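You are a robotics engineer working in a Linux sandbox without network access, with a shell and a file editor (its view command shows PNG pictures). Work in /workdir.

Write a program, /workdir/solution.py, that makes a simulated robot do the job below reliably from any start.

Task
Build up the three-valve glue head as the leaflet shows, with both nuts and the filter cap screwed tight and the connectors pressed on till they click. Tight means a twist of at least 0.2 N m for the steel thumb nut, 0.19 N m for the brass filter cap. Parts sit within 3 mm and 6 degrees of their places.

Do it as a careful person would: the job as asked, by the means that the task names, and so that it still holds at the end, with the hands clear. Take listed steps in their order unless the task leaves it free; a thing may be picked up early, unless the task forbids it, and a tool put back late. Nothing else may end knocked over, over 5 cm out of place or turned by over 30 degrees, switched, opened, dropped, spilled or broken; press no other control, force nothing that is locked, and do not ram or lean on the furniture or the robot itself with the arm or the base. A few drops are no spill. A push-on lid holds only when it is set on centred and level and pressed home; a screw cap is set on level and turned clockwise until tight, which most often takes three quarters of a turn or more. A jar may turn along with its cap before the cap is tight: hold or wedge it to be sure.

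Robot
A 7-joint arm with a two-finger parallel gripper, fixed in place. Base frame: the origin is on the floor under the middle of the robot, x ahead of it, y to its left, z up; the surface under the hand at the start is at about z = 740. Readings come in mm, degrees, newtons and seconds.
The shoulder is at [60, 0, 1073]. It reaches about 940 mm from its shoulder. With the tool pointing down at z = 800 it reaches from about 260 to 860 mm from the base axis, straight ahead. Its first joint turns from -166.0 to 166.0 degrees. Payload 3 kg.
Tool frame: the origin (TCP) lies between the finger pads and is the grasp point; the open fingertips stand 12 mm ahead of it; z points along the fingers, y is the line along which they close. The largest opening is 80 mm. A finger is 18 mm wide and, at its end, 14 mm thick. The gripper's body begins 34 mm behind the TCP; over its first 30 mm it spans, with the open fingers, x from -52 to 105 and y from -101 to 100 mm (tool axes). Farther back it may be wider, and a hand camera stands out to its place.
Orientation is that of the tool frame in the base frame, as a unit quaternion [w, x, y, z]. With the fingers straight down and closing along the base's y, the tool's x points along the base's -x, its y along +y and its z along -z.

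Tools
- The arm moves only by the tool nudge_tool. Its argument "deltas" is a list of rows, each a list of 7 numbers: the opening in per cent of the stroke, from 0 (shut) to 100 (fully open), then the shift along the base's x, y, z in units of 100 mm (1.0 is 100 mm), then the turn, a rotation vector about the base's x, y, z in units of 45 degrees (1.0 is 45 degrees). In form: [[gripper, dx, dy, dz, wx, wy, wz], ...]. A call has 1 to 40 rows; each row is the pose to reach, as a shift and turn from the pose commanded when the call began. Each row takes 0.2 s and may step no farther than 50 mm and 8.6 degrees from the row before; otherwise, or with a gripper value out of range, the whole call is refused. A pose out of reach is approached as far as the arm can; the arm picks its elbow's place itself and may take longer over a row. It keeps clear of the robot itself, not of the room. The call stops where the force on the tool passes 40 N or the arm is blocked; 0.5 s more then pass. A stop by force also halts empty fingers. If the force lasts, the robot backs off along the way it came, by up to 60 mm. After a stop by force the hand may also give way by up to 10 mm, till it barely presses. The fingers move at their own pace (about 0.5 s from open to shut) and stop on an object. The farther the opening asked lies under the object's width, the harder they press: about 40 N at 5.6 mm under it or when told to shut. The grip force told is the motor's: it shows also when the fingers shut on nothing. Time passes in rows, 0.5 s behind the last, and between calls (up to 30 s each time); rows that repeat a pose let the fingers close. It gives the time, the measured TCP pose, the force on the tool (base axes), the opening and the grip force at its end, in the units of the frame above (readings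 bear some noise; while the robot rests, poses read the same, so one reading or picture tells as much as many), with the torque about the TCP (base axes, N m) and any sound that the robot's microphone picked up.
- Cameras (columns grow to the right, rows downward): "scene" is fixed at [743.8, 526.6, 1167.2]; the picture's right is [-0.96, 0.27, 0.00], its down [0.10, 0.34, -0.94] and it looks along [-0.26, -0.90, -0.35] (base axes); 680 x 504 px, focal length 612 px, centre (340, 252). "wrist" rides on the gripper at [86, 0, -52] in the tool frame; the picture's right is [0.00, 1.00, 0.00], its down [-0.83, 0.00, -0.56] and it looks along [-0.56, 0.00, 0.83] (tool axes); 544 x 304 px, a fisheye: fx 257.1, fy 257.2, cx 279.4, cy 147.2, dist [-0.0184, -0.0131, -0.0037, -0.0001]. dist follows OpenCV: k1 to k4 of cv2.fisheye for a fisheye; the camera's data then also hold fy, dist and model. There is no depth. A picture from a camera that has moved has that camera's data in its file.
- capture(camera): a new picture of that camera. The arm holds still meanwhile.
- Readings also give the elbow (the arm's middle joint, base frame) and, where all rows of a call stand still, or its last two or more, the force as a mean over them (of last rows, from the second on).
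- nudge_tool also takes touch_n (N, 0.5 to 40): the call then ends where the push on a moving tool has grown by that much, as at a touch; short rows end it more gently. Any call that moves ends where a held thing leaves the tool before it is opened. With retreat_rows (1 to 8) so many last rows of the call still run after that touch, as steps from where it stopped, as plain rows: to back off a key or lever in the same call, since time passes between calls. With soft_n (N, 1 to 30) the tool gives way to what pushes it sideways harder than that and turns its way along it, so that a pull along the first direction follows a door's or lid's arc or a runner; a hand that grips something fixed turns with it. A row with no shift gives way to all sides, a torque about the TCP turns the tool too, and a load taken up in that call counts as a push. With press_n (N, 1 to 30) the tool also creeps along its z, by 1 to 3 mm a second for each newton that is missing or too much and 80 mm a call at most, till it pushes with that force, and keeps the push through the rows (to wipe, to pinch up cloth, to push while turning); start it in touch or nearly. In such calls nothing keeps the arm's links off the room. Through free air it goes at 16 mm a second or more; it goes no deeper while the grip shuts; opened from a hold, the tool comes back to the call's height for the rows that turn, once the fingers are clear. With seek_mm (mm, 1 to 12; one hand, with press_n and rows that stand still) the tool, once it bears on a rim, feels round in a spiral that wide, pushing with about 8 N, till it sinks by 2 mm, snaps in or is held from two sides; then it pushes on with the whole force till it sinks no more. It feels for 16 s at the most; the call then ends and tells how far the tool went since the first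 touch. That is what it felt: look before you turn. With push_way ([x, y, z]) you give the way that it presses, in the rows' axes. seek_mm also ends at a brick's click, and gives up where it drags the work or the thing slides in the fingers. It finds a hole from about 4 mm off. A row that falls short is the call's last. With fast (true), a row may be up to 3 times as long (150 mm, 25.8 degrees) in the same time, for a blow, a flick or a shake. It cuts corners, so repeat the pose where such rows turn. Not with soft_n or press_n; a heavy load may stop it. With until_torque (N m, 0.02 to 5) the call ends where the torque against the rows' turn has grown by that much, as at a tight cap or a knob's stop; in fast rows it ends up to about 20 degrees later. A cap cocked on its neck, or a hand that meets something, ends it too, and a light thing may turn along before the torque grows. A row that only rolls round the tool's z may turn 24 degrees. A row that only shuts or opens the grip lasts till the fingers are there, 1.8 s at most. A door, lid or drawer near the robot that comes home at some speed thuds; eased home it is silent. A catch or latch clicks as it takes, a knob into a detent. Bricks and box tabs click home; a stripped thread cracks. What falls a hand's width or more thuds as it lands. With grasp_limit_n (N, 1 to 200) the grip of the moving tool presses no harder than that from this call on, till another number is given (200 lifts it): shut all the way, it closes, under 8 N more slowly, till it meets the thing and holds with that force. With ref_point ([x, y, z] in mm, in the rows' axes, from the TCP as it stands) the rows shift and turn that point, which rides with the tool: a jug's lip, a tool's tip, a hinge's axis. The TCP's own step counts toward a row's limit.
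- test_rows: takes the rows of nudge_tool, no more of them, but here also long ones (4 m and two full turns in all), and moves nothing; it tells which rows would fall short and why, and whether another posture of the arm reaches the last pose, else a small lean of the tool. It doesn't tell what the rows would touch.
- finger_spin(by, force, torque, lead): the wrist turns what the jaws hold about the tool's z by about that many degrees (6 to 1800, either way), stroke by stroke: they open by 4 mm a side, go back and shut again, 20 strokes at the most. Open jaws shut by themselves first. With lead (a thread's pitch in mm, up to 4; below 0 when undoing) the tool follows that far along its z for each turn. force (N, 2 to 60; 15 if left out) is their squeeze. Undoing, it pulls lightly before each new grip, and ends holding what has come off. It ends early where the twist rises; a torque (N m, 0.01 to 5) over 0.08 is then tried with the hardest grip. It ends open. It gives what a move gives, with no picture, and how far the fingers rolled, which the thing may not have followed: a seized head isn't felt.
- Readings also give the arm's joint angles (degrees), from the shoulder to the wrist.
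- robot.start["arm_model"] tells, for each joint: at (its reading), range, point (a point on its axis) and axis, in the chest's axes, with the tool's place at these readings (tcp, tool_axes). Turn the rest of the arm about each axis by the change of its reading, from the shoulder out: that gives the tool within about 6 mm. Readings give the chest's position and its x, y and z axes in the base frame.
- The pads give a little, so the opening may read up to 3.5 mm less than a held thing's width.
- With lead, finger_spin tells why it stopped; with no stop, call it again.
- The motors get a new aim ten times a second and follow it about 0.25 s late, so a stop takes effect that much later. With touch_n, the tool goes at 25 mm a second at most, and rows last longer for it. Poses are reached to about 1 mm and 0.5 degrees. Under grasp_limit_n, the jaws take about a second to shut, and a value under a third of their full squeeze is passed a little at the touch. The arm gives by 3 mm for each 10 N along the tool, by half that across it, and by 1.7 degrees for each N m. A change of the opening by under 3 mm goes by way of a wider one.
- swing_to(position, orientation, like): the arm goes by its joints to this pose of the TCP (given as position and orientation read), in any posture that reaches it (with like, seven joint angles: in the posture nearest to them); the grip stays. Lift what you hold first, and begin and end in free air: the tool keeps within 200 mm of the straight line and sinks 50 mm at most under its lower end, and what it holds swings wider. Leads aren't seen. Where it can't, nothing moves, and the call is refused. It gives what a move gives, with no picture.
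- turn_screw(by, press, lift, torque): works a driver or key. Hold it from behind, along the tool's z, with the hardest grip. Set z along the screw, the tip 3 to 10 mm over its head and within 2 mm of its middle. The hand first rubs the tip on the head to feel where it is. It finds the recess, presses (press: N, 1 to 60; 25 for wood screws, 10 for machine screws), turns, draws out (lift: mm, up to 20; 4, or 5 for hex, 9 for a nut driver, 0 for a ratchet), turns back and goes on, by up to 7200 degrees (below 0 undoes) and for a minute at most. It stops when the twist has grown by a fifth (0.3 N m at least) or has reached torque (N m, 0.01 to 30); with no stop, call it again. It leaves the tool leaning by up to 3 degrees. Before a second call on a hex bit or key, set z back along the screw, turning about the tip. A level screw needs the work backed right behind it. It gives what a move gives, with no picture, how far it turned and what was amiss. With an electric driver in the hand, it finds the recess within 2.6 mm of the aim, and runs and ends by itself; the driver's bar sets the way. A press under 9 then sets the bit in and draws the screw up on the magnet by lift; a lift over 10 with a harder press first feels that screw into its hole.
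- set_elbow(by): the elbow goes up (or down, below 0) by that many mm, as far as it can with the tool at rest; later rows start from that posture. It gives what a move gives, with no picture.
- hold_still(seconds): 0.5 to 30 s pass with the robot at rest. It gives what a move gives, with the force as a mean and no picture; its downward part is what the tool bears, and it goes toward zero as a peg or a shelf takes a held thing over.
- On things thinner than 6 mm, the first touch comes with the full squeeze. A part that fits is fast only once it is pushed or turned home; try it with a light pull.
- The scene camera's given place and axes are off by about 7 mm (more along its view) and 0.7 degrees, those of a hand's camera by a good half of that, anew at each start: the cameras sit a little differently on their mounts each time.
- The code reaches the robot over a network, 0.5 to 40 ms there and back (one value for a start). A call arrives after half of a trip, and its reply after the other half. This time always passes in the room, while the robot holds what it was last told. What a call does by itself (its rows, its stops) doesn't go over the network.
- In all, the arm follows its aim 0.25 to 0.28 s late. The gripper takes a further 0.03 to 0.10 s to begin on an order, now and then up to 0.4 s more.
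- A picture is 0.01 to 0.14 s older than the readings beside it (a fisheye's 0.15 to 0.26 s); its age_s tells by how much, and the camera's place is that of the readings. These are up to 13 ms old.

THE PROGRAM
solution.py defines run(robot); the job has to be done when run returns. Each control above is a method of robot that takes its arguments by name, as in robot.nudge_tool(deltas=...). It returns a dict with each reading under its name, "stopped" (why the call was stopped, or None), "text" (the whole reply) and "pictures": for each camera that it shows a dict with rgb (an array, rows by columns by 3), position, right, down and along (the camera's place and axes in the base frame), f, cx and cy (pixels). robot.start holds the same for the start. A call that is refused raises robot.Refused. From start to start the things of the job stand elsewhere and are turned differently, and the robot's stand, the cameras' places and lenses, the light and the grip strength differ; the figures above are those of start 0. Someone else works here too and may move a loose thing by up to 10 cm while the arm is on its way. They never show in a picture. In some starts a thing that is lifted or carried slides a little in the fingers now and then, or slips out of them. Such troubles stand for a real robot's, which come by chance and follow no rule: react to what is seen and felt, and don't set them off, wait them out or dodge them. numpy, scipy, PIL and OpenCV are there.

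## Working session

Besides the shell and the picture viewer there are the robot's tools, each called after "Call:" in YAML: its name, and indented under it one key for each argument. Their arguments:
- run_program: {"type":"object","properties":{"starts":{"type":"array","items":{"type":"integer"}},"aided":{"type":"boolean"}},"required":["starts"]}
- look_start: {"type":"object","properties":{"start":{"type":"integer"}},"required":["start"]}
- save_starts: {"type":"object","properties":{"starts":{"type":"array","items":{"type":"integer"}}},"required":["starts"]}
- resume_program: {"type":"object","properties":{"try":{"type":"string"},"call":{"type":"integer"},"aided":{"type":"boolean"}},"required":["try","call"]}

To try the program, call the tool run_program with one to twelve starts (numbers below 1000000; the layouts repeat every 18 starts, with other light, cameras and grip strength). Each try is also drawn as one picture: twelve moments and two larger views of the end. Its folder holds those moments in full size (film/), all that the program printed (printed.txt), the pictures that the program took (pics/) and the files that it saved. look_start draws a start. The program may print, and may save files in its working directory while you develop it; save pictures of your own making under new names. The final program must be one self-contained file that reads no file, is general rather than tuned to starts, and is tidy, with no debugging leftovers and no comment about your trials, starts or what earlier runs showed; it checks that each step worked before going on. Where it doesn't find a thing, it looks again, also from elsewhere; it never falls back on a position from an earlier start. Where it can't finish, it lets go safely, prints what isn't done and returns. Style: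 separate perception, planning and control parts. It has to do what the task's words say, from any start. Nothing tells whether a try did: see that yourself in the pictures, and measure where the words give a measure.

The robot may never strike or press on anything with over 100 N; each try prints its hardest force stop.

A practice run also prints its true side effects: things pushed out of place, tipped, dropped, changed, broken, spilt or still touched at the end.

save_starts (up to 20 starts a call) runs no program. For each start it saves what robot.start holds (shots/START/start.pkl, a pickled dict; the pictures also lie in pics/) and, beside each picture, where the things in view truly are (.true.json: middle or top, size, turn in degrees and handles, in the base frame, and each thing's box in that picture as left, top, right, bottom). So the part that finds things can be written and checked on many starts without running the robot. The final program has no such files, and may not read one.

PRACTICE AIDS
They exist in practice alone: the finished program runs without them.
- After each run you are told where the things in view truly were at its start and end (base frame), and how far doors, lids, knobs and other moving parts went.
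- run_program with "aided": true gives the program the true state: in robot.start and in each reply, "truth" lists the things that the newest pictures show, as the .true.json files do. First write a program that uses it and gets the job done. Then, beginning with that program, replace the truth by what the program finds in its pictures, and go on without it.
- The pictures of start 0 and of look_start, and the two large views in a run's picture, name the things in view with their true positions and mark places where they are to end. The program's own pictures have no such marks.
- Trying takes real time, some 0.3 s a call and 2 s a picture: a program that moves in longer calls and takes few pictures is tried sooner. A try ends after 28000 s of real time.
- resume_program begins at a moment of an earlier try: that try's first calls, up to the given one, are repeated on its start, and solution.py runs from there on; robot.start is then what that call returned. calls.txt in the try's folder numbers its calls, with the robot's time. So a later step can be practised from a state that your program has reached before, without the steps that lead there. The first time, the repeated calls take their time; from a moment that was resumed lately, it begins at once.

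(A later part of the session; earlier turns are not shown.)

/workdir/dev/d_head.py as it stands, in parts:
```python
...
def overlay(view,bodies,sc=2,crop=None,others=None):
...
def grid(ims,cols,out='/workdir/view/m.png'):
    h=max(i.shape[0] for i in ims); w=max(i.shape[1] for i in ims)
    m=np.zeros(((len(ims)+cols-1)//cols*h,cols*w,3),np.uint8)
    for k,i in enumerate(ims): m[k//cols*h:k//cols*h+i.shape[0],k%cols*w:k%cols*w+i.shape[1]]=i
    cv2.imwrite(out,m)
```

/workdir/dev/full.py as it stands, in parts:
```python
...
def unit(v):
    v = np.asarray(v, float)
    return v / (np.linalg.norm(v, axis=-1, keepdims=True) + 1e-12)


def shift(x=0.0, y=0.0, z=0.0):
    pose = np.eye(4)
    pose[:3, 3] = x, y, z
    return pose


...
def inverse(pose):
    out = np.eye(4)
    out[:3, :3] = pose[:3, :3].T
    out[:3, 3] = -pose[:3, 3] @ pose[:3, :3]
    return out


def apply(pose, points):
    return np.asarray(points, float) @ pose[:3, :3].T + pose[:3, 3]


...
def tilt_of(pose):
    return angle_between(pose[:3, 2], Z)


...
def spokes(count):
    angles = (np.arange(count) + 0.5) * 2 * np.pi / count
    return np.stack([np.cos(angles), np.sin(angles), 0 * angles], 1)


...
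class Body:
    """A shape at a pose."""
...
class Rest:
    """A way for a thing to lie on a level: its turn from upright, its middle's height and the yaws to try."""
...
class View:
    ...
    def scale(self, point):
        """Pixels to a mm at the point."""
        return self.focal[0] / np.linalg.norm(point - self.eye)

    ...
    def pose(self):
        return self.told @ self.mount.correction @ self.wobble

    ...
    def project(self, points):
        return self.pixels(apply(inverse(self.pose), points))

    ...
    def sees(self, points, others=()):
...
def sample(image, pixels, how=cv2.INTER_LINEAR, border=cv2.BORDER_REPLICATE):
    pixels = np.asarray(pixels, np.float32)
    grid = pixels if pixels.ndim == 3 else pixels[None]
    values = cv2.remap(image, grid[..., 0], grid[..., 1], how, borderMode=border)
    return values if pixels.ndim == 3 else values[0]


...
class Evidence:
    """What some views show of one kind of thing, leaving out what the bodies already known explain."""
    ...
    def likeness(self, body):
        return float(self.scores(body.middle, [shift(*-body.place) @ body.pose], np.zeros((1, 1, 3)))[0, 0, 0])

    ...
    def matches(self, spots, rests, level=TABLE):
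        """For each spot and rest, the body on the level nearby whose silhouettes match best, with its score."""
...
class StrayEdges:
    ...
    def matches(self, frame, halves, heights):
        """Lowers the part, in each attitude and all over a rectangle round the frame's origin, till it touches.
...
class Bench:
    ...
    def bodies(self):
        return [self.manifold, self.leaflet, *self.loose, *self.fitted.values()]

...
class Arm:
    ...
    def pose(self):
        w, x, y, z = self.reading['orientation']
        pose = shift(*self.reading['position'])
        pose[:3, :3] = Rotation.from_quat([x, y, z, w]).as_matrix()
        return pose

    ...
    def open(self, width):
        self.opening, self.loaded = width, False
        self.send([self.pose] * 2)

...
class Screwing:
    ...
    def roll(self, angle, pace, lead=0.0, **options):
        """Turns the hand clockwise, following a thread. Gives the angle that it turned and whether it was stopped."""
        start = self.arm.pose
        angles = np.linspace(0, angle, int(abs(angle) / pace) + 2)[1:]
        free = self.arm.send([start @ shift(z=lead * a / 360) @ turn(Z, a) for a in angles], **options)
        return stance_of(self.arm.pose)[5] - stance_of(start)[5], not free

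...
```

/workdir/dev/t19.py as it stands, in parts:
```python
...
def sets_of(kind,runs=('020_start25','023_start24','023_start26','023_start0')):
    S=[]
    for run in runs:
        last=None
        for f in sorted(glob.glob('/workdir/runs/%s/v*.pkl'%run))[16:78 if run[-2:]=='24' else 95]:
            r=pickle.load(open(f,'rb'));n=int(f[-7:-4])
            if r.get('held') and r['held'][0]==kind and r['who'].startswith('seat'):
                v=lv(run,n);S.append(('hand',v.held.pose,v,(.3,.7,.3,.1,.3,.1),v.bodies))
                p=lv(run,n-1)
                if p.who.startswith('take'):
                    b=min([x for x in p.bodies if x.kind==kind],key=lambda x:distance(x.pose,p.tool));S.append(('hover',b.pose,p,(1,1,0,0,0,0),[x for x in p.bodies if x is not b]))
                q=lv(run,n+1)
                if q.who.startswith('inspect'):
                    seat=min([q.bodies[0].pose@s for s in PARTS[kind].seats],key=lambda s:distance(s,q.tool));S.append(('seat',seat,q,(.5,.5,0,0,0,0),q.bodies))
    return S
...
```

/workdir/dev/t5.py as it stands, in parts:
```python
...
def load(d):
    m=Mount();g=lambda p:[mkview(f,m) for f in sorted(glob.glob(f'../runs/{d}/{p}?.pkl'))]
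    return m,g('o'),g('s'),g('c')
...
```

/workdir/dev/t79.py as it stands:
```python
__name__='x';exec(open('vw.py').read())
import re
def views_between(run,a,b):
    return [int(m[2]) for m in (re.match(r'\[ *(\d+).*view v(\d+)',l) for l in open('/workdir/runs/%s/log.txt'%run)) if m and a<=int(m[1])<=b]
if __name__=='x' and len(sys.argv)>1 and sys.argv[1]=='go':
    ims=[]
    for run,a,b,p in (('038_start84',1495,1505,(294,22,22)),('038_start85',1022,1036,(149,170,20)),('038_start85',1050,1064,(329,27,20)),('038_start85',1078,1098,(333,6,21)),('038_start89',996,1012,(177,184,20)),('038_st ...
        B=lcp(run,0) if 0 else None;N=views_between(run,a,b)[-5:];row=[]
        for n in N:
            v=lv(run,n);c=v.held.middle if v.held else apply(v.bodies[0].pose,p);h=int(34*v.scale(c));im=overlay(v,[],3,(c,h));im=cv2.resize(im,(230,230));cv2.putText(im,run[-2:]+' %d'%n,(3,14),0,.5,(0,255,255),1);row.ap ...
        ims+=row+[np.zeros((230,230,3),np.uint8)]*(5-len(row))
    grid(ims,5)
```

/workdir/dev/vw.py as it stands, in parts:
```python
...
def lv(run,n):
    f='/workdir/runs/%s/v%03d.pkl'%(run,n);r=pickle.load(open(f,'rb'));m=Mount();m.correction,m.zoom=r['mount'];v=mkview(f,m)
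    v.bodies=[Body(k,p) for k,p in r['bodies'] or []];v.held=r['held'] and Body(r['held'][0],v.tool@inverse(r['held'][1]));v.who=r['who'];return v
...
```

```bash
cd /workdir/dev; cat p7_job.py
```

```text
# ----------------------------------------------------------------------------------------------
# The job: looking round
# ----------------------------------------------------------------------------------------------


class Lookout:
    """Takes the hand camera to where it sees what is sought, and keeps what is known of the bench.

    examined: the places that have had their closer look in the present search.
    """
    SWEEP = [(x, -150) for x in (330, 110, -110, -330)] + [(x, 120) for x in (-330, -110, 110, 330)]

    def __init__(self, arm):
        self.arm, self.bench, self.examined = arm, None, []
        self.spreads = itertools.cycle((1.0, 1.4, 1.2))

    def view(self, room, target, span, rolls=(0, -180, -90, 90), pitches=(25, 12, 0, -15)):
        """A list of one view of the target, from the handiest of these stances; empty if none can be taken."""
        self.arm.opening = 10
        self.arm.raise_elbow()
        now, points, options = stance_of(self.arm.pose)[5], swept_points(self.arm.width), []
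        for (i, roll), (j, pitch) in itertools.product(enumerate(rolls), enumerate(pitches)):
            pose = outlook(self.arm.camera, target, span, roll, pitch)
            if np.isfinite(strain(pose)) and room.safe_height(pose, points) <= pose[2, 3]:
                options.append((strain(pose) + 10 * j + 40 * (i > 1) + abs(roll - now) / 6, pose))
        for _, pose in sorted(options, key=lambda option: option[0]):
            legs = route(self.arm.pose, pose, room, points)
            if legs and self.arm.reaches(legs):
                self.arm.follow(legs)
                return [self.arm.look()]
        return []

    def circle(self, target, span):
        """Views of the target from three sides."""
        room, sides = self.bench.room(), [(0, -30, 30), (-100, -120, -75), (-180, -160, 90)]
        order = 1 if stance_of(self.arm.pose)[5] > -90 else -1
        return [view for rolls in sides[::order] for view in self.view(room, target, span, rolls, (0, 12, -15, 25))]

    def sweep(self):
        """Views all over the bench, from other places than the last time."""
        room, frame, spread = self.bench.room(), self.bench.manifold.pose, next(self.spreads)
        return [view for spot in self.SWEEP for view in self.view(room, apply(frame, spread * np.r_[spot, 0]), 300)]

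    def overview(self, ahead):
        """Finds the manifold and the leaflet from high up, first in the direction given and then to its sides."""
        empty, views = Room(shift(z=TABLE), np.zeros((2, 2)), []), []
        for aside in (0, 35, -35):
            for pitch in (22, -12):
                pose = turn(Z, ahead + aside) @ shift(450, 0, TABLE + 370) @ turn(Y, pitch) @ DOWN
                self.arm.follow(route(self.arm.pose, pose, empty, hand_points(10)))
                views.append(self.arm.look())
            manifold = find_manifold(views)
            leaflet = manifold and find_leaflet(views, manifold)
            if leaflet:
                self.bench = Bench(manifold, leaflet, views)
                return views
        raise Trouble('the manifold with its leaflet was not found')

    def survey(self, scene):
        """Finds the manifold, learns from it how the camera sits, and then finds the parts."""
        self.arm.opening = 10
        ahead = bench_bearing(scene)
        high = self.overview(bearing(self.arm.pose[:3, 3]) if ahead is None else ahead)
        bench, wide, close = self.bench, self.sweep(), []
        for span in (210, 240):
            room, deck = bench.room(), apply(bench.manifold.pose, (32, 0, DECK))
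            for roll in (-180, -125, -70, -15, 40, 90):
                close += self.view(room, deck, span, (roll,), (0, 10, -10, 20))
            if align_camera(close, wide, bench.manifold) > 0.5:
                break
        else:
            raise Trouble('the pictures of the manifold do not agree')
        bench.leaflet = refine_leaflet(high + wide, bench.manifold, bench.leaflet)
        bench.leaflet_home = bench.leaflet.middle
        bench.chart(high + wide)
        bench.search(wide + close, (bench.manifold.pose, 540, 340))
        bench.chart(high + wide + close)
        for kind in bench.SEARCH_ORDER:
            self.follow_up(kind)
        for kind in [kind for kind in PARTS if bench.missing(kind)][:1]:
            self.look_for(kind, None)

    def examine(self, near):
        """Takes stock anew round a point, and gives the views."""
        spot = np.r_[near[:2], TABLE]
        views = self.circle(spot, 260)
        self.bench.review(views)
        self.bench.search(views, (shift(*spot), 170, 170), tumbled=True)
        return views

    def relocate_leaflet(self):
        bench, room = self.bench, self.bench.room()
        views = [view for x in (-150, 150) for view in self.view(room, apply(bench.leaflet.pose, (x, 0, 0)), 280)]
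        if views:
            bench.leaflet = refine_leaflet(views, bench.manifold, bench.leaflet)

    def follow_up(self, kind):
        """Has a closer look at up to three places, new ones, where a missing thing of the kind may be."""
        bench = self.bench
        for _ in range(3):
            fresh = [body.middle * (1, 1, 0) + TABLE * Z for body in bench.suspected(kind)
                     if all(np.linalg.norm(body.middle[:2] - spot[:2]) > 40 for spot in self.examined)]
            if not (fresh and bench.missing(kind)):
                return
            self.examined.append(fresh[0])
            bench.suspects = [(merit, body) for merit, body in bench.suspects
                              if np.linalg.norm(body.middle[:2] - fresh[0][:2]) > 40]
            views = self.examine(fresh[0])
            if bench.missing(kind) and kind in PARTS:
                bench.weigh(bench.perched(kind, views, shift(*fresh[0]), (30, 30)))

    def look_for(self, kind, near):
        """Seeks the missing parts of a kind, however they lie: round a point, all over the bench, and on the head.

        If none is seen for sure, the likeliest suspect is left to the fingers to try.
        """
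        bench = self.bench
        bench.suspects, self.examined = [], []
        if near is not None:
            self.examine(near)
            self.follow_up(kind)
        if bench.missing(kind):
            views = self.sweep()
            bench.review(views)
            bench.search(views, (bench.manifold.pose, 640, 440), tumbled=True)
            for sought in ['rack'] * (kind == 'plunger') + [kind]:
                self.follow_up(sought)
        for frame in (bench.manifold.pose @ shift(x) for x in (-45, 110)):
            if bench.missing(kind):
                bench.weigh(bench.perched(kind, self.circle(apply(frame, DECK * Z), 215), frame, (95, 55)))
        self.follow_up(kind)
        if bench.missing(kind):
            for body in bench.suspected(kind, bench.LIKELY)[:1]:
                bench.add(body)


# ----------------------------------------------------------------------------------------------
# The job: fitting the parts
# ----------------------------------------------------------------------------------------------


class Handler:
    """Takes a part, carries it and lets it go.

    held: the kind of part in the fingers. hold: the tool's pose in its frame.
    lost: the kind of part that got out of sight last, and where.
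    barred: tool poses that have proved to be of no use. doubted: places where a view did not show a part.
    balks: places where the fingers did not get round a part.
    """
    HOVER = 50.0

    def __init__(self, arm, bench):
        self.arm, self.bench = arm, bench
        self.held, self.hold, self.grip, self.lost = None, None, None, None
        self.barred, self.doubted, self.balks = [], [], []

    def in_hand(self):
        return Body(self.held, self.arm.pose @ inverse(self.hold))

    def travel(self, grasp, height):
        """Goes to a height over the grasp, if the arm can get to the grasp itself."""
        arm, room, points = self.arm, self.bench.room(), swept_points(self.arm.width, grasp.opening)
        if self.held:
            points = np.vstack([points, apply(inverse(self.hold), SHAPES[self.held].corners)])
        arm.raise_elbow()
        legs = route(arm.pose, shift(z=height) @ grasp.pose, room, points)
        if legs and arm.reaches([*legs, [grasp.pose]]):
            steep = len(legs) == 3 and room.arm_gap(Posture(grasp.pose).balls) < 2 * Room.ARM_MARGIN
            arm.follow(legs[:2] if steep else legs)
            if room.arm_gap(Posture(grasp.pose, arm.joints[6]).balls) > Room.LEAST_ARM_MARGIN:
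                return arm.follow(legs[2:]) if steep else None
        self.barred.append(grasp.pose)
        raise OutOfReach('the hand cannot get there')

    def approach(self, goal):
        """Goes down to a pose, feeling for what may be in the way. True if it got there."""
        arm, over = self.arm, shift(z=5) @ goal
        rows = paced([arm.pose, shift(z=30) @ goal, over], 10) + [over]
        if arm.send(rows, touch_n=8) and arm.move(goal, 3, rest=1, touch_n=8):
            arm.settle(goal, 0.6)
        else:
            arm.unload()
        return arm.pose[2, 3] < goal[2, 3] + 2.5

    def lose_sight(self, body):
        self.bench.loose.remove(body)
        self.lost = body.kind, body.middle

    def balk(self, transfer, why):
        self.barred.append(transfer.take.pose)
        self.balks.append(transfer.body.middle)
        self.lose_sight(transfer.body)
        raise Trouble(why)

    def hopeless(self, body):
        """Whether the fingers have failed several times to get round the body where it is."""
        return sum(np.linalg.norm(spot - body.middle) < 15 for spot in self.balks) >= 3

    def doubt(self, body):
        """Notes that a view does not show the body. False the second time at one place, when the view is to blame."""
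        self.doubted.append(body.middle)
        return all(np.linalg.norm(spot - body.middle) > 6 for spot in self.doubted[:-1])

    def take(self, transfer):
        """Looks at the part from over it, and grips it where it then is."""
        arm, body, grasp = self.arm, transfer.body, transfer.take
        self.travel(grasp, self.HOVER)
        arm.open(grasp.opening)
        before = body.pose
        if not self.bench.confirm(body, [arm.look()]) and self.doubt(body):
            self.lose_sight(body)
            raise Trouble('it is not to be seen where it was')
        if np.linalg.norm(gap(before, body.pose), axis=1).max() > 8:
            raise Trouble('it stands otherwise than it seemed from afar')
        if not self.approach(body.pose @ inverse(before) @ grasp.pose):
            self.balk(transfer, 'the fingers met something on their way down')
        arm.squeeze(PARTS[body.kind].squeeze)
        if not -3.5 < arm.width - transfer.grip.width < 1.5 + 0.7 * skew_of(body.kind, transfer.grip, transfer.hold):
            self.bench.phantoms += [body] * (arm.width < 4)
            self.balk(transfer, f'the fingers closed to {arm.width:.1f} mm')
        stray = twist_of(inverse(body.pose @ transfer.hold) @ arm.pose) * BETWEEN_PADS
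        self.held, self.hold, self.grip, arm.loaded = body.kind, nudged(transfer.hold, stray), transfer.grip, True
        self.bench.loose.remove(body)

    def shove(self, shove, **options):
        """Slides the body along the table with the fingers shut."""
        arm, start = self.arm, shove.start
        self.travel(start, self.HOVER)
        self.barred.append(start.pose)
        arm.open(start.opening)
        self.approach(start.pose)
        first = arm.pose
        if distance(first, start.pose) < 8:
            arm.send([first] * 3 + paced([first, shift(*shove.move) @ first], 4), **options)
            arm.unload()
            share = gap(first, arm.pose)[0] @ shove.move / (shove.move @ shove.move)
            shove.body.pose = shove.course(share)[-1]
        arm.rise(self.HOVER, rest=1)

    def lift(self):
        """Tries with a light pull whether the part comes free."""
        return self.arm.rise(10, step=5, touch_n=15)

    def check_hold(self, view):
        """Whether the part is to be made out in the fingers. If it has slid there, the hold is set right."""
        slide = slide_in_hand(self.in_hand(), view, self.bench.bodies)
        if slide is not None and slide.any():
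            self.hold = self.hold @ inverse(nudged(np.eye(4), slide))
            raise Trouble('it has slid in the fingers')
        return slide is not None or not self.doubt(self.in_hand())

    def set_down(self, grasp):
        """Puts the part on the table; how it then lies has to be seen."""
        if grasp.pose is None:
            raise Trouble('there is no place to put it down')
        self.travel(grasp, 30)
        self.approach(grasp.pose)
        self.let_go(grasp.opening)

    def disown(self):
        """From here on, the part is not counted as being in the fingers."""
        if self.held:
            self.lost = self.held, self.arm.pose[:3, 3]
        self.held, self.arm.loaded = None, False

    def let_go(self, opening):
        self.disown()
        self.arm.unload()
        self.arm.open(opening)
        self.arm.rise(self.HOVER, rest=1)

    def withdraw(self):
        """Opens the fingers where they are shut and lifts the hand clear of all parts."""
        arm = self.arm
        if arm.opening == 0:
            arm.unload()
            arm.open(arm.width + SNUG)
        if arm.pose[2, 3] < TABLE + 185:
            arm.rise(TABLE + 190 - arm.pose[2, 3], rest=1)


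class Screwing:
    """Turns a threaded part on its seat, stroke by stroke, between the rolls low and high."""
    LIGHT_GRIP, HARD_GRIP = 20.0, 200.0
    RUN_DOWN_TORQUE, TIGHTENING_TORQUE, PROOF_TORQUE = 0.14, 0.36, 0.23

    def __init__(self, arm, room, seat, grip):
        self.arm, self.opening = arm, round(grip.width + SNUG)
        self.goal = seat @ grip.frame @ DOWN @ shift(z=-BITE)
        self.low, self.high = free_sweep(room, self.goal, hand_points(self.opening))
        if self.high - self.low < 30:
            raise Trouble('the hand has no room to turn it')

    def stance(self, height, roll):
        return pose_of(np.r_[self.goal[:3, 3] + height * Z, 0, 0, roll])

    def roll(self, angle, pace, lead=0.0, **options):
        """Turns the hand clockwise, following a thread. Gives the angle that it turned and whether it was stopped."""
        start = self.arm.pose
        angles = np.linspace(0, angle, int(abs(angle) / pace) + 2)[1:]
        free = self.arm.send([start @ shift(z=lead * a / 360) @ turn(Z, a) for a in angles], **options)
        return stance_of(self.arm.pose)[5] - stance_of(start)[5], not free

    def regrip(self, height, roll, force):
        self.arm.unload()
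        self.arm.open(self.opening)
        self.roll(roll - stance_of(self.arm.pose)[5], 22)
        self.arm.settle(self.stance(height, roll), 0.6)
        self.arm.squeeze(force)
        self.arm.unload()

    def run_down(self, height):
        """Spins the part, which stands so high over its seat, till the twist rises."""
        allowance = 360 * (1.6 * height / THREAD_LEAD + 1.5)
        self.regrip(height, self.low, self.LIGHT_GRIP)
        self.arm.unload(keep=4)
        while allowance > 0:
            angle, met = self.roll(self.high - self.low, 20, THREAD_LEAD, until_torque=self.RUN_DOWN_TORQUE)
            height, allowance = max(0, height - THREAD_LEAD * angle / 360), allowance - max(angle, 30)
            if met:
                return
            self.regrip(height, self.low, self.LIGHT_GRIP)

    def back_off(self, height):
        """Undoes a part that binds before it is home by a stroke."""
        self.regrip(height, self.high, self.HARD_GRIP)
        self.roll(self.low - self.high, 12, THREAD_LEAD, until_torque=self.TIGHTENING_TORQUE)

    def meets(self, torque, span, pace):
        """Whether the part, turned with the hardest grip, resists with the torque within the span."""
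        self.regrip(0, self.low, self.HARD_GRIP)
        growth = max(0.06, torque - self.arm.twist)
        return self.roll(min(span, self.high - self.low), pace, until_torque=growth)[1]

    def tighten(self):
        """Turns till the twist is well over what is asked, or the pads slip. True if the part then bears that twist."""
        for _ in range(3):
            firm = 0
            for _ in range(3):
                firm += self.meets(self.TIGHTENING_TORQUE, 80, 8)
                if firm == 2:
                    return True
            if self.meets(self.PROOF_TORQUE, 40, 3):
                return True
        return False


class Builder:
    """Takes one part after the other to its seat, and makes sure of each before it goes on.

    foreseen: the loose parts of which it has been thought out whether the growing head will hem them in.
    """
    SETBACKS, TRIES_PER_GRIP, REPEATS = 24, 4, 8

    def __init__(self, arm, lookout):
        self.arm, self.lookout, self.bench = arm, lookout, lookout.bench
        self.handler = Handler(arm, self.bench)
        self.tries, self.foreseen = 0, []

    def build(self):
        for _ in range(len(STEPS) + self.REPEATS):
            if self.bench.unfitted:
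                self.install(*self.bench.unfitted[0])

    def is_due(self, kind, index):
        return self.bench.unfitted[:1] == [(kind, index)]

    def install(self, kind, index):
        handler, patience, troubled = self.handler, self.SETBACKS, False
        handler.barred, handler.doubted, handler.lost, self.bench.phantoms = [], [], None, []
        while self.is_due(kind, index):
            if patience <= 0:
                raise Trouble(f'{name_of(kind, index)} could not be fitted')
            try:
                if troubled and not handler.held:
                    handler.withdraw()
                troubled = False
                self.attempt(kind, index)
                patience -= 0.7
            except Trouble as trouble:
                print(f'{name_of(kind, index)}: {trouble}')
                troubled, patience = not isinstance(trouble, OutOfReach), patience - trouble.WEIGHT
                if isinstance(trouble, Slip):
                    handler.disown()

    def planner(self, body):
        """A planner for the body's way to the first free seat of its kind."""
        index = next(index for kind, index in self.bench.unfitted if kind == body.kind)
        return Planner(self.bench, body, self.bench.seat(body.kind, index), self.handler.barred)

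    def attempt(self, kind, index):
        """One step toward having the seat filled: a part is fitted, or else one is put where it is handier."""
        handler, seat = self.handler, self.bench.seat(kind, index)
        if not handler.held:
            self.seek(kind, index)
            if kind == 'bar' and not any(self.bench.over_head(bar.middle) for bar in self.bench.of_kind('bar')):
                self.bench.review_coils(self.lookout.circle(apply(seat, (0, -10, -20)), 230))
            transfer = self.choose(kind, index) if self.is_due(kind, index) else None
            if transfer is None:
                return None
            handler.take(transfer)
            self.tries = 0
            if not handler.lift():
                if PARTS[kind].thread and distance(handler.in_hand().pose, seat) < PARTS[kind].thread + 5:
                    return self.screw(kind, index)
                handler.disown()
                raise Trouble('what the fingers hold does not come free')
        planner = self.planner(handler.in_hand())
        grasp = planner.seating(handler.hold, handler.grip, stance_of(self.arm.pose)[5])
        if handler.held == kind and grasp.cost < np.inf and self.tries < self.TRIES_PER_GRIP:
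            return self.seat(kind, index, grasp)
        return handler.set_down(planner.proven_laying(handler.hold, handler.grip))

    def seek(self, kind, index):
        """Finds the parts that are unaccounted for. One that was lost near its seat may have fallen onto it."""
        bench, seat = self.bench, self.bench.seat(kind, index)[:3, 3]
        (lost, near), self.handler.lost = self.handler.lost or (kind, None), None
        if lost == kind and bench.missing(kind) and near is not None and np.hypot(*(near - seat)[:2]) < 45:
            body = bench.on_seat(kind, index, self.lookout.circle(seat, 200))
            if body and bench.sits_right(body, index) and not (PARTS[kind].thread or kind == 'connector'):
                bench.enter(body, index)
            elif body:
                bench.loose.append(body)
        if bench.missing(lost):
            self.lookout.look_for(lost, near)
        if lost != kind and bench.missing(kind):
            self.lookout.look_for(kind, None)

    def choose(self, kind, index):
        """The next transfer, or None if something was pushed aside instead.

        A part that is in the way at the seat goes first, then any that would be hemmed in later, then the handiest.
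        """
        seat, bodies = self.bench.seat(kind, index), self.bench.of_kind(kind)
        if not bodies:
            raise Missing('none is in sight')
        astray = [body for body in bodies if distance(body.pose, seat) < 30]
        best = Transfer() if astray else self.rescue(kind)
        if not best.body:
            plans = [self.planner(body).plan() for body in astray or bodies if not self.handler.hopeless(body)]
            best = min(plans, key=lambda plan: plan.cost, default=best)
        return best if best.body else self.make_room((astray or bodies)[0])

    def rescue(self, kind):
        """A transfer for a part that stands so near the manifold that the hand would not get round it later."""
        for body in self.bench.loose:
            near = self.bench.manifold.clearance(body.points) < 120
            if near and body.kind in PARTS and body not in self.foreseen:
                planner = self.planner(body)
                if not planner.supposing(self.bench.built_up_to(body.kind)).within_grasp(100):
                    transfer = planner.plan() if body.kind == kind else planner.aside()
                    if transfer.body:
                        return transfer
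                self.foreseen.append(body)
        return Transfer()

    def make_room(self, body):
        """Has a closer look at a part that the hand cannot get round, and moves it or what is in the way.

        Gives the transfer for that, or None if it was done by pushing.
        """
        handler = self.handler
        self.lookout.examine(body.middle)
        if body not in self.bench.loose:
            handler.lost = body.kind, body.middle
            raise Trouble('it is not to be seen where it was')
        planner = self.planner(body)
        transfer = Transfer() if handler.hopeless(body) else planner.plan()
        if transfer.body:
            return transfer
        drag, enough = planner.shoving()
        drag, enough = (drag, enough) if drag else planner.shoving(inset=2.0)
        if not enough:
            hindrance = planner.hindrance()
            transfer = self.planner(hindrance).aside() if hindrance else transfer
            if transfer.body:
                return transfer
            push = planner.easing()
            if push:
                handler.shove(push, touch_n=12)
                return self.lookout.relocate_leaflet()
        if drag:
            handler.shove(drag, press_n=4, push_way=[0, 0, -1])
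        handler.lose_sight(body)
        if not drag:
            self.bench.phantoms += [body] * (not handler.barred)
            handler.barred, handler.balks = [], []
            raise Trouble('the hand cannot get round it as it lies')
        return None

    def seat(self, kind, index, grasp):
        """Puts the held part on its seat, makes it fast, lets go and looks at it."""
        arm, handler, bench, part = self.arm, self.handler, self.bench, PARTS[kind]
        handler.travel(grasp, part.mouth + 15)
        self.tries += 1
        view, planned = arm.look(), bench.seat(kind, index)
        if not handler.check_hold(view):
            self.tries = self.TRIES_PER_GRIP
            raise Trouble('it is not to be made out in the fingers')
        if kind == 'connector':
            bench.locate_coil(index, view, handler.in_hand())
        goal = bench.seat(kind, index) @ inverse(planned) @ grasp.pose
        if not self.insert(kind, goal):
            arm.unload()
            arm.move(shift(z=part.mouth + 15) @ goal, 5)
            raise Trouble('it does not go onto its seat')
        if part.thread:
            return self.screw(kind, index)
        handler.let_go(grasp.opening)
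        body = self.inspect(kind, index)
        if kind != 'connector' and not bench.sits_right(body, index):
            bench.loose.append(body)
            raise Trouble('it does not sit right')
        bench.enter(body, index)

    def insert(self, kind, goal):
        """Lowers the part onto its seat, feeling round for the way in if it catches. True if it went home."""
        arm, part, clicks = self.arm, PARTS[kind], self.arm.clicks
        over = shift(z=part.mouth + 2.5) @ goal
        if not arm.move(over, 4, rest=1, touch_n=8):
            return False
        arm.settle(over)
        if kind == 'connector':
            arm.move(goal, 2, touch_n=3)
            if arm.pose[2, 3] < goal[2, 3] + part.mouth + 1:
                arm.send([arm.pose] * 2, press_n=30, seek_mm=3)
            return arm.clicks > clicks
        rest = shift(z=part.thread) @ goal
        near = shift(z=4) @ rest
        arm.send(paced([arm.pose, near], 4) + paced([near, shift(z=-3) @ rest], 1.5), touch_n=8)
        caught = np.inf
        while rest[2, 3] + 2.4 < arm.pose[2, 3] < caught - 4:
            caught = arm.pose[2, 3]
            arm.send([arm.pose] * 2, press_n=10, seek_mm=4, push_way=[0, 0, -1])
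        return arm.pose[2, 3] < rest[2, 3] + (2.4 if part.thread else 6)

    def screw(self, kind, index):
        """Runs the part that stands on its thread down, looks that it is home, and tightens it."""
        handler, bench, seat = self.handler, self.bench, self.bench.seat(kind, index)
        height = np.clip(handler.in_hand().place[2] - seat[2, 3], 0, PARTS[kind].thread)
        handler.disown()
        screwing = Screwing(self.arm, bench.room(), seat, handler.grip)
        screwing.run_down(height)
        handler.let_go(screwing.opening)
        body = self.inspect(kind, index)
        bench.loose.append(body)
        height = max(0.0, body.place[2] - seat[2, 3])
        grasp = Grasp(screwing.stance(height, screwing.low), screwing.opening)
        handler.travel(grasp, handler.HOVER)
        self.arm.open(grasp.opening)
        if not handler.approach(grasp.pose):
            handler.lose_sight(body)
            raise Trouble('the fingers met something on their way down')
        if height > 1.5:
            screwing.back_off(height)
            raise Trouble('it binds before it is home')
        if not screwing.tighten():
            print(f'{name_of(kind, index)}: the pads slip before it is proved tight')
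        handler.let_go(screwing.opening)
        bench.loose.remove(body)
        bench.enter(body, index)

    def inspect(self, kind, index):
        """The part as it is seen at its seat. One that looks amiss is looked at from other sides too."""
        bench, views = self.bench, [self.arm.look()]
        body = bench.on_seat(kind, index, views)
        if not (body and bench.sits_right(body, index)):
            body = bench.on_seat(kind, index, views + self.lookout.circle(bench.seat(kind, index)[:3, 3], 200))
        if not body:
            raise Trouble('it is not to be seen on its seat')
        return body

    def finish(self):
        """Puts down what the hand may still hold, and takes the hand clear."""
        handler = self.handler
        if handler.held:
            handler.barred = []
            handler.set_down(self.planner(handler.in_hand()).laying(handler.hold, handler.grip))
        handler.withdraw()
        self.arm.rise(80)


def run(robot):
    arm = Arm(robot)
    lookout, builder = Lookout(arm), None
    try:
        lookout.survey(View(robot.start['pictures']['scene']))
        builder = Builder(arm, lookout)
        builder.build()
    except Exception as trouble:
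        print(f'Giving up: {trouble}.')
    try:
        if builder:
            builder.finish()
    except Exception as trouble:
        print(f'The hand could not be taken clear: {trouble}.')
    left = [name_of(*step) for step in (builder.bench.unfitted if builder else STEPS)]
    print(f'Not fitted: {", ".join(left)}.' if left else 'The glue head is built up.')
```

```bash
cd /workdir/dev; mkdir -p bak/c11; cp p*.py bak/c11/; cat d_head.py; cat d_nat.py; cat nat.json; python3 t79.py go; nproc
```

```text
import pickle,glob,json,time,sys,os
for _f in ('p1_core','p2_kit','p3_view','p3b_find','p4_bench','p5_plan','p5b_grasp','p6_arm','p7_job'):
    if os.path.exists('/workdir/dev/%s.py'%_f): exec(compile(open('/workdir/dev/%s.py'%_f).read(),'/workdir/dev/%s.py'%_f,'exec'))
np.set_printoptions(precision=2,suppress=True,linewidth=200)
ZOOM_DOUBT=0.01; WOBBLE=[.15,.15,.15,.04,.04,.04]
def mkview(f,mount=None):
    r=pickle.load(open(f,'rb'));T=shift(*r['p']);T[:3,:3]=r['R']
    v=View(r['pic'],mount,T,r['width']);v.name=f;v.truth=r.get('truth');return v
def overlay(view,bodies,sc=2,crop=None,others=None):
    im=cv2.resize(view.image.astype(np.uint8)[:,:,::-1],None,fx=sc,fy=sc,interpolation=cv2.INTER_CUBIC)
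    for b in bodies:
        pts=match_edges(view,b,bodies if others is None else others,2)[0]
        if len(pts):
            for u in view.project(pts): cv2.circle(im,tuple(np.round(((u+.5)*sc-.5)*4).astype(int)),3 if sc>1.5 else 2,(0,0,255) if b.kind!='bar' else (0,255,255),-1,cv2.LINE_AA,2)
    if crop is not None:
        u=view.project(crop[0]);h=crop[1]
        im=cv2.copyMakeBorder(im,*[int(h*sc)]*4,cv2.BORDER_CONSTANT)
        x,y=np.round(np.clip(u,0,view.image.shape[1::-1])*sc).astype(int);im=im[y:y+2*int(h*sc),x:x+2*int(h*sc)]
    return im
def grid(ims,cols,out='/workdir/view/m.png'):
    h=max(i.shape[0] for i in ims); w=max(i.shape[1] for i in ims)
    m=np.zeros(((len(ims)+cols-1)//cols*h,cols*w,3),np.uint8)
    for k,i in enumerate(ims): m[k//cols*h:k//cols*h+i.shape[0],k%cols*w:k%cols*w+i.shape[1]]=i
    cv2.imwrite(out,m)
# practice only: the wrapper lets parts go early in the carry, on the move, to rehearse the recovery
exec(open('/workdir/dev/d_run.py').read())
CFG=json.load(open('/workdir/dev/nat.json'))
DROP={'done':set(),'rng':None,'fails':0}
_follow=Arm.follow
def follow(self,legs):
    B=STATE.get('builder')
    if B and self.loaded and len(legs)>1:
        if DROP['rng'] is None:
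            DROP['rng']=np.random.default_rng(int(abs(self.robot.start['pictures']['wrist']['rgb'].astype(int).sum()))+CFG['seed'])
            DROP['first']=int(DROP['rng'].choice(CFG['first']));log('DROPS from',DROP['first'])
        rng=DROP['rng'];step=len(B.bench.fitted)
        if step>=DROP['first'] and step not in DROP['done']:
            DROP['done'].add(step)
            if rng.random()<CFG['p']:
                rows=[]
                for leg,speed in zip(legs,(15,25,15)):
                    if len(leg)>2 or distance(*leg)>1: rows+=paced(leg,speed)+[leg[-1]]
                k=int(rng.integers(1,min(len(rows)-1,20)));rows=rows[:k+3]
                deltas=self.rows(self.pose,rows)
                for d in deltas[k:]: d[0]=min(100,(self.width+8)/0.8)
                self.reading=self.robot.nudge_tool(deltas=deltas);self.loaded=False
                self.opening=self.width;self.open(max(self.width,B.handler.grip.width+8));self.opening=0;self.send([self.pose]*4)
                log('DROP',B.handler.held,np.round(local(self.pose[:3,3])));DROP['fails']=0
                raise Slip('let go on purpose')
    return _follow(self,legs)
Arm.follow=follow
_install=Builder.attempt
def attempt(self,kind,index):
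    try: return _install(self,kind,index)
    except Trouble as e:
        if 'none is in sight' in str(e) or 'cannot get round' in str(e):
            DROP['fails']+=1
            if DROP['fails']>=CFG['fails']: raise RuntimeError('rehearsal ended')
        raise
Builder.attempt=attempt
{"seed":1,"first":[0,0,6,9,12],"p":0.45,"fails":2}
2
```

View /workdir/view/m.png

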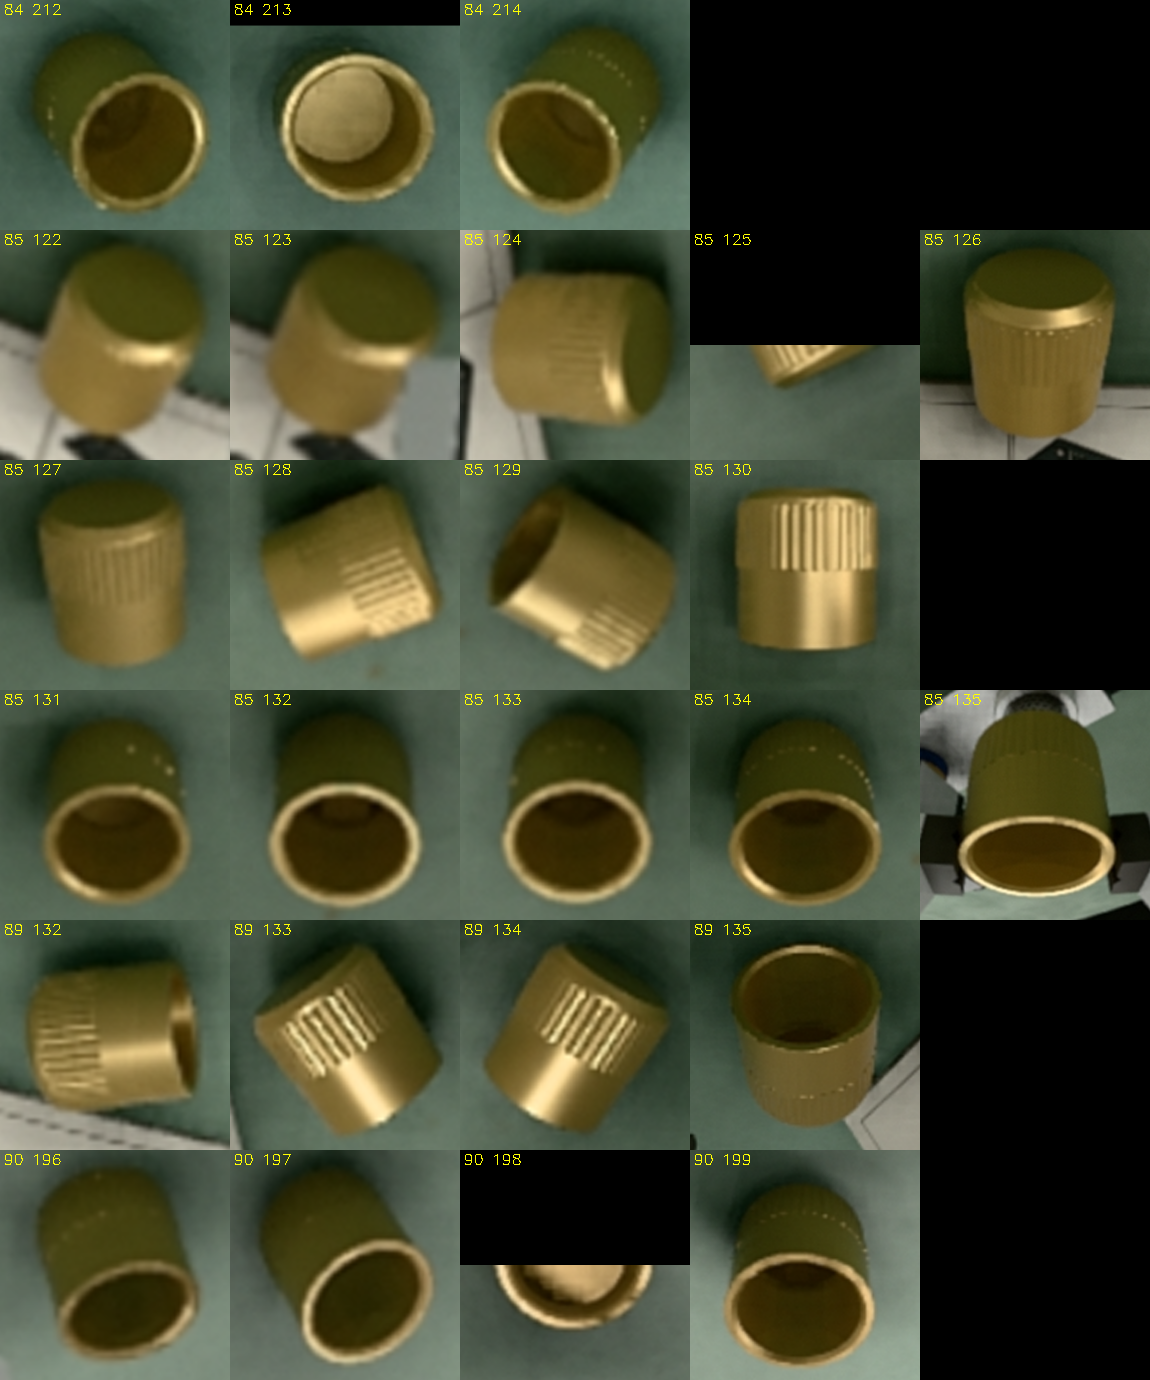

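```bash
cd /workdir/dev; ls /workdir/runs | grep -E '^03[4-8]' | tr '\n' ' '; cat > t80.py <<'EOF'
__name__='x';exec(open('vw.py').read())
# collect views of standing caps (natural runs): crops + poses
out=[]
for run in sorted(os.listdir('/workdir/runs')):
    if not re.match(r'03[67]',run): continue
    fs=sorted(glob.glob('/workdir/runs/%s/v*.pkl'%run));k=0
    for f in fs:
        n=int(f[-7:-4]);r=pickle.load(open(f,'rb'))
        caps=[p for kk,p in r['bodies'] or [] if kk=='cap']
        if not caps and not (r['held'] and r['held'][0]=='cap'): continue
        v=lv(run,n);c=v.held if v.held and v.held.kind=='cap' else [b for b in v.bodies if b.kind=='cap'][0]
        oth=[b for b in v.bodies if b is not c]+([v.held] if v.held and v.held is not c else [])
        top=apply(c.pose,17*spokes(12)+43*Z)
        if v.sees(top,oth).mean()<0.7: continue
        sh=fit(c,[v],(2,2,0.5,0.5,0.5,0),oth)
        if sh>0.4: out.append((run,n,c.pose,sh,v.who,v.scale(c.middle)))
pickle.dump(out,open('caps_up.pkl','wb'));print(len(out))
import collections;print(collections.Counter(o[4] for o in out))
ims=[]
rng=np.random.default_rng(0)
for k in rng.choice(len(out),30,replace=False):
    run,n,p,sh,who,sc=out[k];v=lv(run,n);c=Body('cap',p);im=cv2.resize(overlay(v,[],3,(c.middle,int(34*sc))),(180,180));cv2.putText(im,run[-2:]+' %d %.1f'%(n,sc),(3,14),0,.5,(0,255,255),1);ims.append(im)
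grid(ims,6)
EOF
time python3 t80.py
```

```text
034_start51 034_start52 034_start53 034_start54 034_start55 034_start56 034_start57 034_start58 035_start59 035_start60 035_start61 035_start62 035_start63 035_start64 035_start65 035_start66 036_start67 036_start68 036_start69 036_start70 036_start71 036_start72 036_start73 036_start74 037_start75 037_start76 037_start77 037_start78 037_start79 037_start80 037_start81 037_start82 038_start83 038_start84 038_start85 038_start86 038_start87 038_start88 038_start89 038_start90 228
Counter({'take': 58, 'seat': 53, 'inspect<seat': 42, 'view<circle<examine<look_for<seek': 37, 'inspect<screw<seat': 17, 'view<circle': 10, 'view<circle<examine<follow_up<survey<survey': 6, 'view<circle<inspect<seat': 5})
real	0m10.384s
user	0m7.307s
sys	0m0.745s
```

View /workdir/view/m.png

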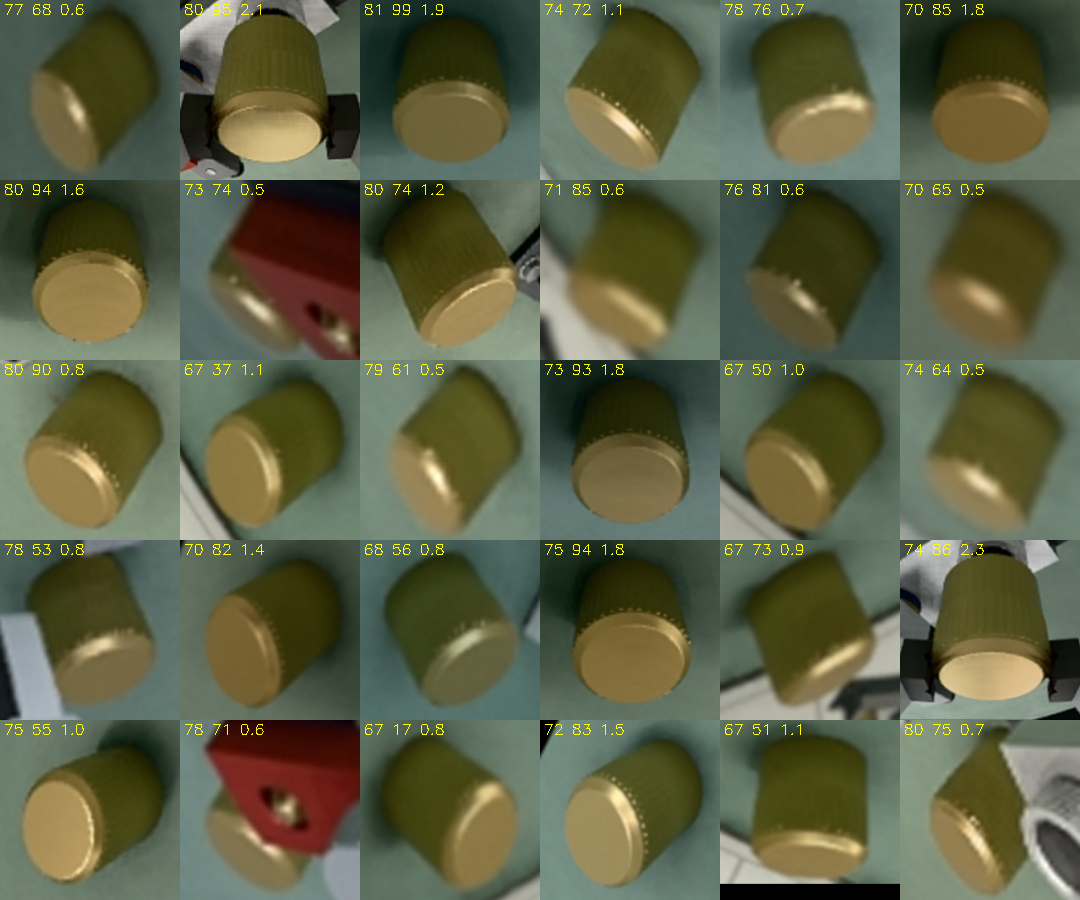

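```bash
cd /workdir/dev; cat > t81.py <<'EOF'
__name__='x';exec(open('vw.py').read())
def hollow(v,body,oth,z):
    ring=apply(body.pose,17.7*spokes(24)+z*Z);inner=apply(body.pose,np.vstack([r*spokes(12) for r in (7,12)])+z*Z)
    sa,sb=v.sees(ring,oth),v.sees(inner,oth)
    if sa.mean()<0.5 or sb.mean()<0.5: return np.nan
    a=sample(v.image[...,0],v.project(ring))[sa];b=sample(v.image[...,0],v.project(inner))[sb]
    return np.log((np.median(a)+12)/(np.quantile(b,0.3)+12))
def ribs(v,body,oth,z):
    ring=20.2*spokes(144);pts=apply(body.pose,ring[:,None]+np.outer(z+np.arange(-5,6,2),Z))
    seen=v.sees(pts[:,3],oth+[body])&((unit(v.eye-pts[:,3])*(ring@body.pose[:3,:3].T)).sum(1)>0.5*20)
    p=np.log(sample(v.image[...,0],v.project(pts),cv2.INTER_CUBIC).clip(0)+12).mean(1)
    d=abs(2*p-np.roll(p,2)-np.roll(p,-2))
    return (np.median(d[seen]) ,d[seen].mean()) if seen.sum()>12 else (np.nan,np.nan)
if sys.argv[1]=='up':
    H=[]
    for run,n,p,sh,who,sc in pickle.load(open('caps_up.pkl','rb')):
        v=lv(run,n);c=Body('cap',p);oth=[b for b in v.bodies if b.kind!='cap']+([v.held] if v.held and v.held.kind!='cap' else [])
        H.append((hollow(v,c,oth,43),sc,run,n,ribs(v,c,oth,31)[1],ribs(v,c,oth,11)[1]))
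    h=np.array([x[0] for x in H]);print(np.nanquantile(h,[0,.05,.5,.95,.99,1]));print(sorted([x for x in H if x[0]>0.15],key=lambda x:-x[0])[:8])
    r=np.array([np.log((x[4]+.02)/(x[5]+.02)) for x in H]);print(np.nanquantile(r,[0,.05,.25,.5,.95,.99,1]))
else:
  for run,N,p in (('038_start84',(212,213,214),(294,22,22)),('038_start85',range(122,127),(149,170,20)),('038_start85',range(127,131),(329,27,20)),('038_start85',range(131,135),(333,6,21)),('038_start89',range(132,136),(177,184,20)),('038_start90',range(196,200),(172,-191,22))):
    V=[lv(run,n) for n in N];v=V[-1];c=[b for b in v.bodies if b.kind=='cap'];oth=[b for b in v.bodies if b.kind!='cap']
    if not c:
        ev=Evidence('cap',V,oth);c=[ev.matches([apply(v.bodies[0].pose,p)],[Rest('cap')])[0][1]]
    c=c[0];print(run,'tilt',round(tilt_of(c.pose)))
    for flip in (0,1):
        b=Body('cap',c.pose@(shift(z=43)@UPSIDE_DOWN if flip else np.eye(4)));sh=fit(b,V,(3,3,0,0,0,5),oth);print(' flip',flip,'share %.2f like %.2f'%(sh,Evidence('cap',V,oth).likeness(b)))
        for n,v in zip(N,V):
            f=apply(inverse(b.pose),v.eye)[2]
            print('   ',n,'sc %.1f'%v.scale(b.middle),'z',43 if f>43 else 0 if f<0 else None,'hollow %.2f'%(hollow(v,b,oth,43 if f>43 else 0)),'ribs',np.array([ribs(v,b,oth,z) for z in (31,11)]).T.ravel()*100)
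EOF
python3 t81.py up; python3 t81.py o
```

```text
[-0.82 -0.5  -0.09  0.15  0.23  0.26]
[(np.float32(0.26466608), np.float64(0.5259309396336478), '036_start68', 67, np.float32(0.009694194), np.float32(0.0091168545)), (np.float32(0.2598293), np.float64(0.6756008869176063), '036_start67', 69, np.float32(0.012330087), np.float32(0.0080946395)), (np.float32(0.22869082), np.float64(0.5643185642319595), '036_start68', 85, np.float32(0.010600502), np.float32(0.009561633)), (np.float32(0.22162776), np.float64(0.6718634934320574), '036_start68', 52, np.float32(0.01774839), np.float32(0.008636755)), (np.float32(0.22126868), np.float64(0.6830328176398257), '036_start68', 44, np.float32(0.016858207), np.float32(0.0077337795)), (np.float32(0.20888016), np.float64(0.8853067996579805), '036_start71', 48, np.float32(0.0072656376), np.float32(0.010610616)), (np.float32(0.19804852), np.float64(0.8576219579394971), '036_start67', 73, np.float32(0.011528059), np.float32(0.00906747)), (np.float32(0.19582337), np.float64(0.8998791472389392), '036_start71', 28, np.float32(0.012449288), np.float32(0.0056607295))]
[-0.82 -0.1   0.04  0.15  0.57  0.77  0.93]
038_start84 tilt 0
 flip 0 share 0.53 like 0.89
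    212 sc 1.1 z 43 hollow 0.55 ribs [nan nan nan nan]
    213 sc 1.3 z 43 hollow 0.64 ribs [nan nan nan nan]
    214 sc 1.0 z 43 hollow 0.65 ribs [1.31  nan 1.3   nan]
 flip 1 share 0.57 like 0.93
    212 sc 1.1 z 0 hollow 0.62 ribs [nan nan nan nan]
    213 sc 1.3 z 0 hollow 0.51 ribs [nan nan nan nan]
    214 sc 1.0 z 0 hollow 0.71 ribs [ nan 0.93  nan 0.99]
038_start85 tilt 90
 flip 0 share 0.42 like 0.84
    122 sc 0.8 z 0 hollow 0.09 ribs [1.03 0.61 0.98 0.66]
    123 sc 0.8 z 0 hollow -0.11 ribs [0.62 0.73 0.95 0.69]
    124 sc 0.9 z 0 hollow 0.01 ribs [0.52 1.83 0.75 2.95]
    125 sc 1.2 z 0 hollow -0.11 ribs [nan nan nan nan]
    126 sc 2.1 z 0 hollow 0.00 ribs [1.81 3.73 2.23 4.75]
 flip 1 share 0.54 like 0.86
    122 sc 0.8 z 43 hollow 0.05 ribs [0.48 0.72 0.66 0.78]
    123 sc 0.8 z 43 hollow -0.20 ribs [0.63 0.6  0.69 0.76]
    124 sc 1.0 z 43 hollow 0.16 ribs [2.1  0.75 3.08 0.78]
    125 sc 1.2 z 43 hollow 0.07 ribs [nan nan nan nan]
    126 sc 2.1 z 43 hollow -0.19 ribs [2.66 1.93 4.38 2.25]
038_start85 tilt 90
 flip 0 share 0.40 like 0.87
    127 sc 1.1 z 0 hollow 0.11 ribs [0.74 5.24 0.95 6.04]
    128 sc 1.1 z 0 hollow -0.02 ribs [ 3.7   4.86  3.54 10.18]
    129 sc 1.0 z 43 hollow 0.10 ribs [2.06 2.99 3.58 6.61]
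    130 sc 1.7 z None hollow -0.21 ribs [ 4.44 24.37  6.5  30.53]
 flip 1 share 0.34 like 0.84
    127 sc 1.1 z 43 hollow 0.07 ribs [4.49 0.71 5.69 0.9 ]
    128 sc 1.1 z 43 hollow -0.05 ribs [ 3.77  3.59 10.02  3.45]
    129 sc 1.0 z 0 hollow 0.12 ribs [3.32 2.11 6.44 3.58]
    130 sc 1.7 z None hollow -0.39 ribs [27.56  3.67 30.95  6.47]
038_start85 tilt 0
 flip 0 share 0.47 like 0.89
    131 sc 1.1 z 43 hollow 0.74 ribs [nan nan nan nan]
    132 sc 1.1 z 43 hollow 1.06 ribs [nan nan nan nan]
    133 sc 1.1 z 43 hollow 1.04 ribs [nan nan nan nan]
    134 sc 1.7 z 43 hollow 0.88 ribs [nan nan nan nan]
 flip 1 share 0.49 like 0.93
    131 sc 1.1 z 0 hollow 0.72 ribs [nan nan nan nan]
    132 sc 1.1 z 0 hollow 1.07 ribs [nan nan nan nan]
    133 sc 1.1 z 0 hollow 1.04 ribs [nan nan nan nan]
    134 sc 1.7 z 0 hollow 0.82 ribs [nan nan nan nan]
038_start89 tilt 90
 flip 0 share 0.44 like 0.92
    132 sc 1.0 z 43 hollow 0.01 ribs [ 1.62  8.37  3.53 15.18]
    133 sc 1.1 z 0 hollow 0.45 ribs [ 2.49 26.13  4.93 39.23]
    134 sc 1.2 z 0 hollow 0.28 ribs [ 2.59 30.6   5.18 42.04]
    135 sc 1.8 z 43 hollow -0.10 ribs [0.74  nan 1.03  nan]
 flip 1 share 0.47 like 0.91
    132 sc 1.0 z 0 hollow 0.03 ribs [10.48  1.76 15.78  3.57]
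    133 sc 1.1 z 43 hollow 0.40 ribs [28.76  2.9  40.09  4.89]
    134 sc 1.2 z 43 hollow 0.24 ribs [21.26  1.95 41.86  5.  ]
    135 sc 1.8 z 0 hollow -0.08 ribs [ nan 0.67  nan 0.8 ]
038_start90 tilt 0
 flip 0 share 0.53 like 0.81
    196 sc 0.8 z 43 hollow 0.88 ribs [0.83 1.63 0.83 1.75]
    197 sc 0.9 z 43 hollow 1.03 ribs [0.71 1.2  0.74 1.43]
    198 sc 1.3 z 43 hollow nan ribs [nan nan nan nan]
    199 sc 1.7 z 43 hollow 0.95 ribs [nan nan nan nan]
 flip 1 share 0.57 like 0.91
    196 sc 0.8 z 0 hollow 0.79 ribs [1.24 0.73 2.1  0.77]
    197 sc 1.0 z 0 hollow 1.06 ribs [1.29 0.71 1.78 0.81]
    198 sc 1.3 z 0 hollow nan ribs [nan nan nan nan]
    199 sc 1.7 z 0 hollow 0.94 ribs [nan nan nan nan]
```

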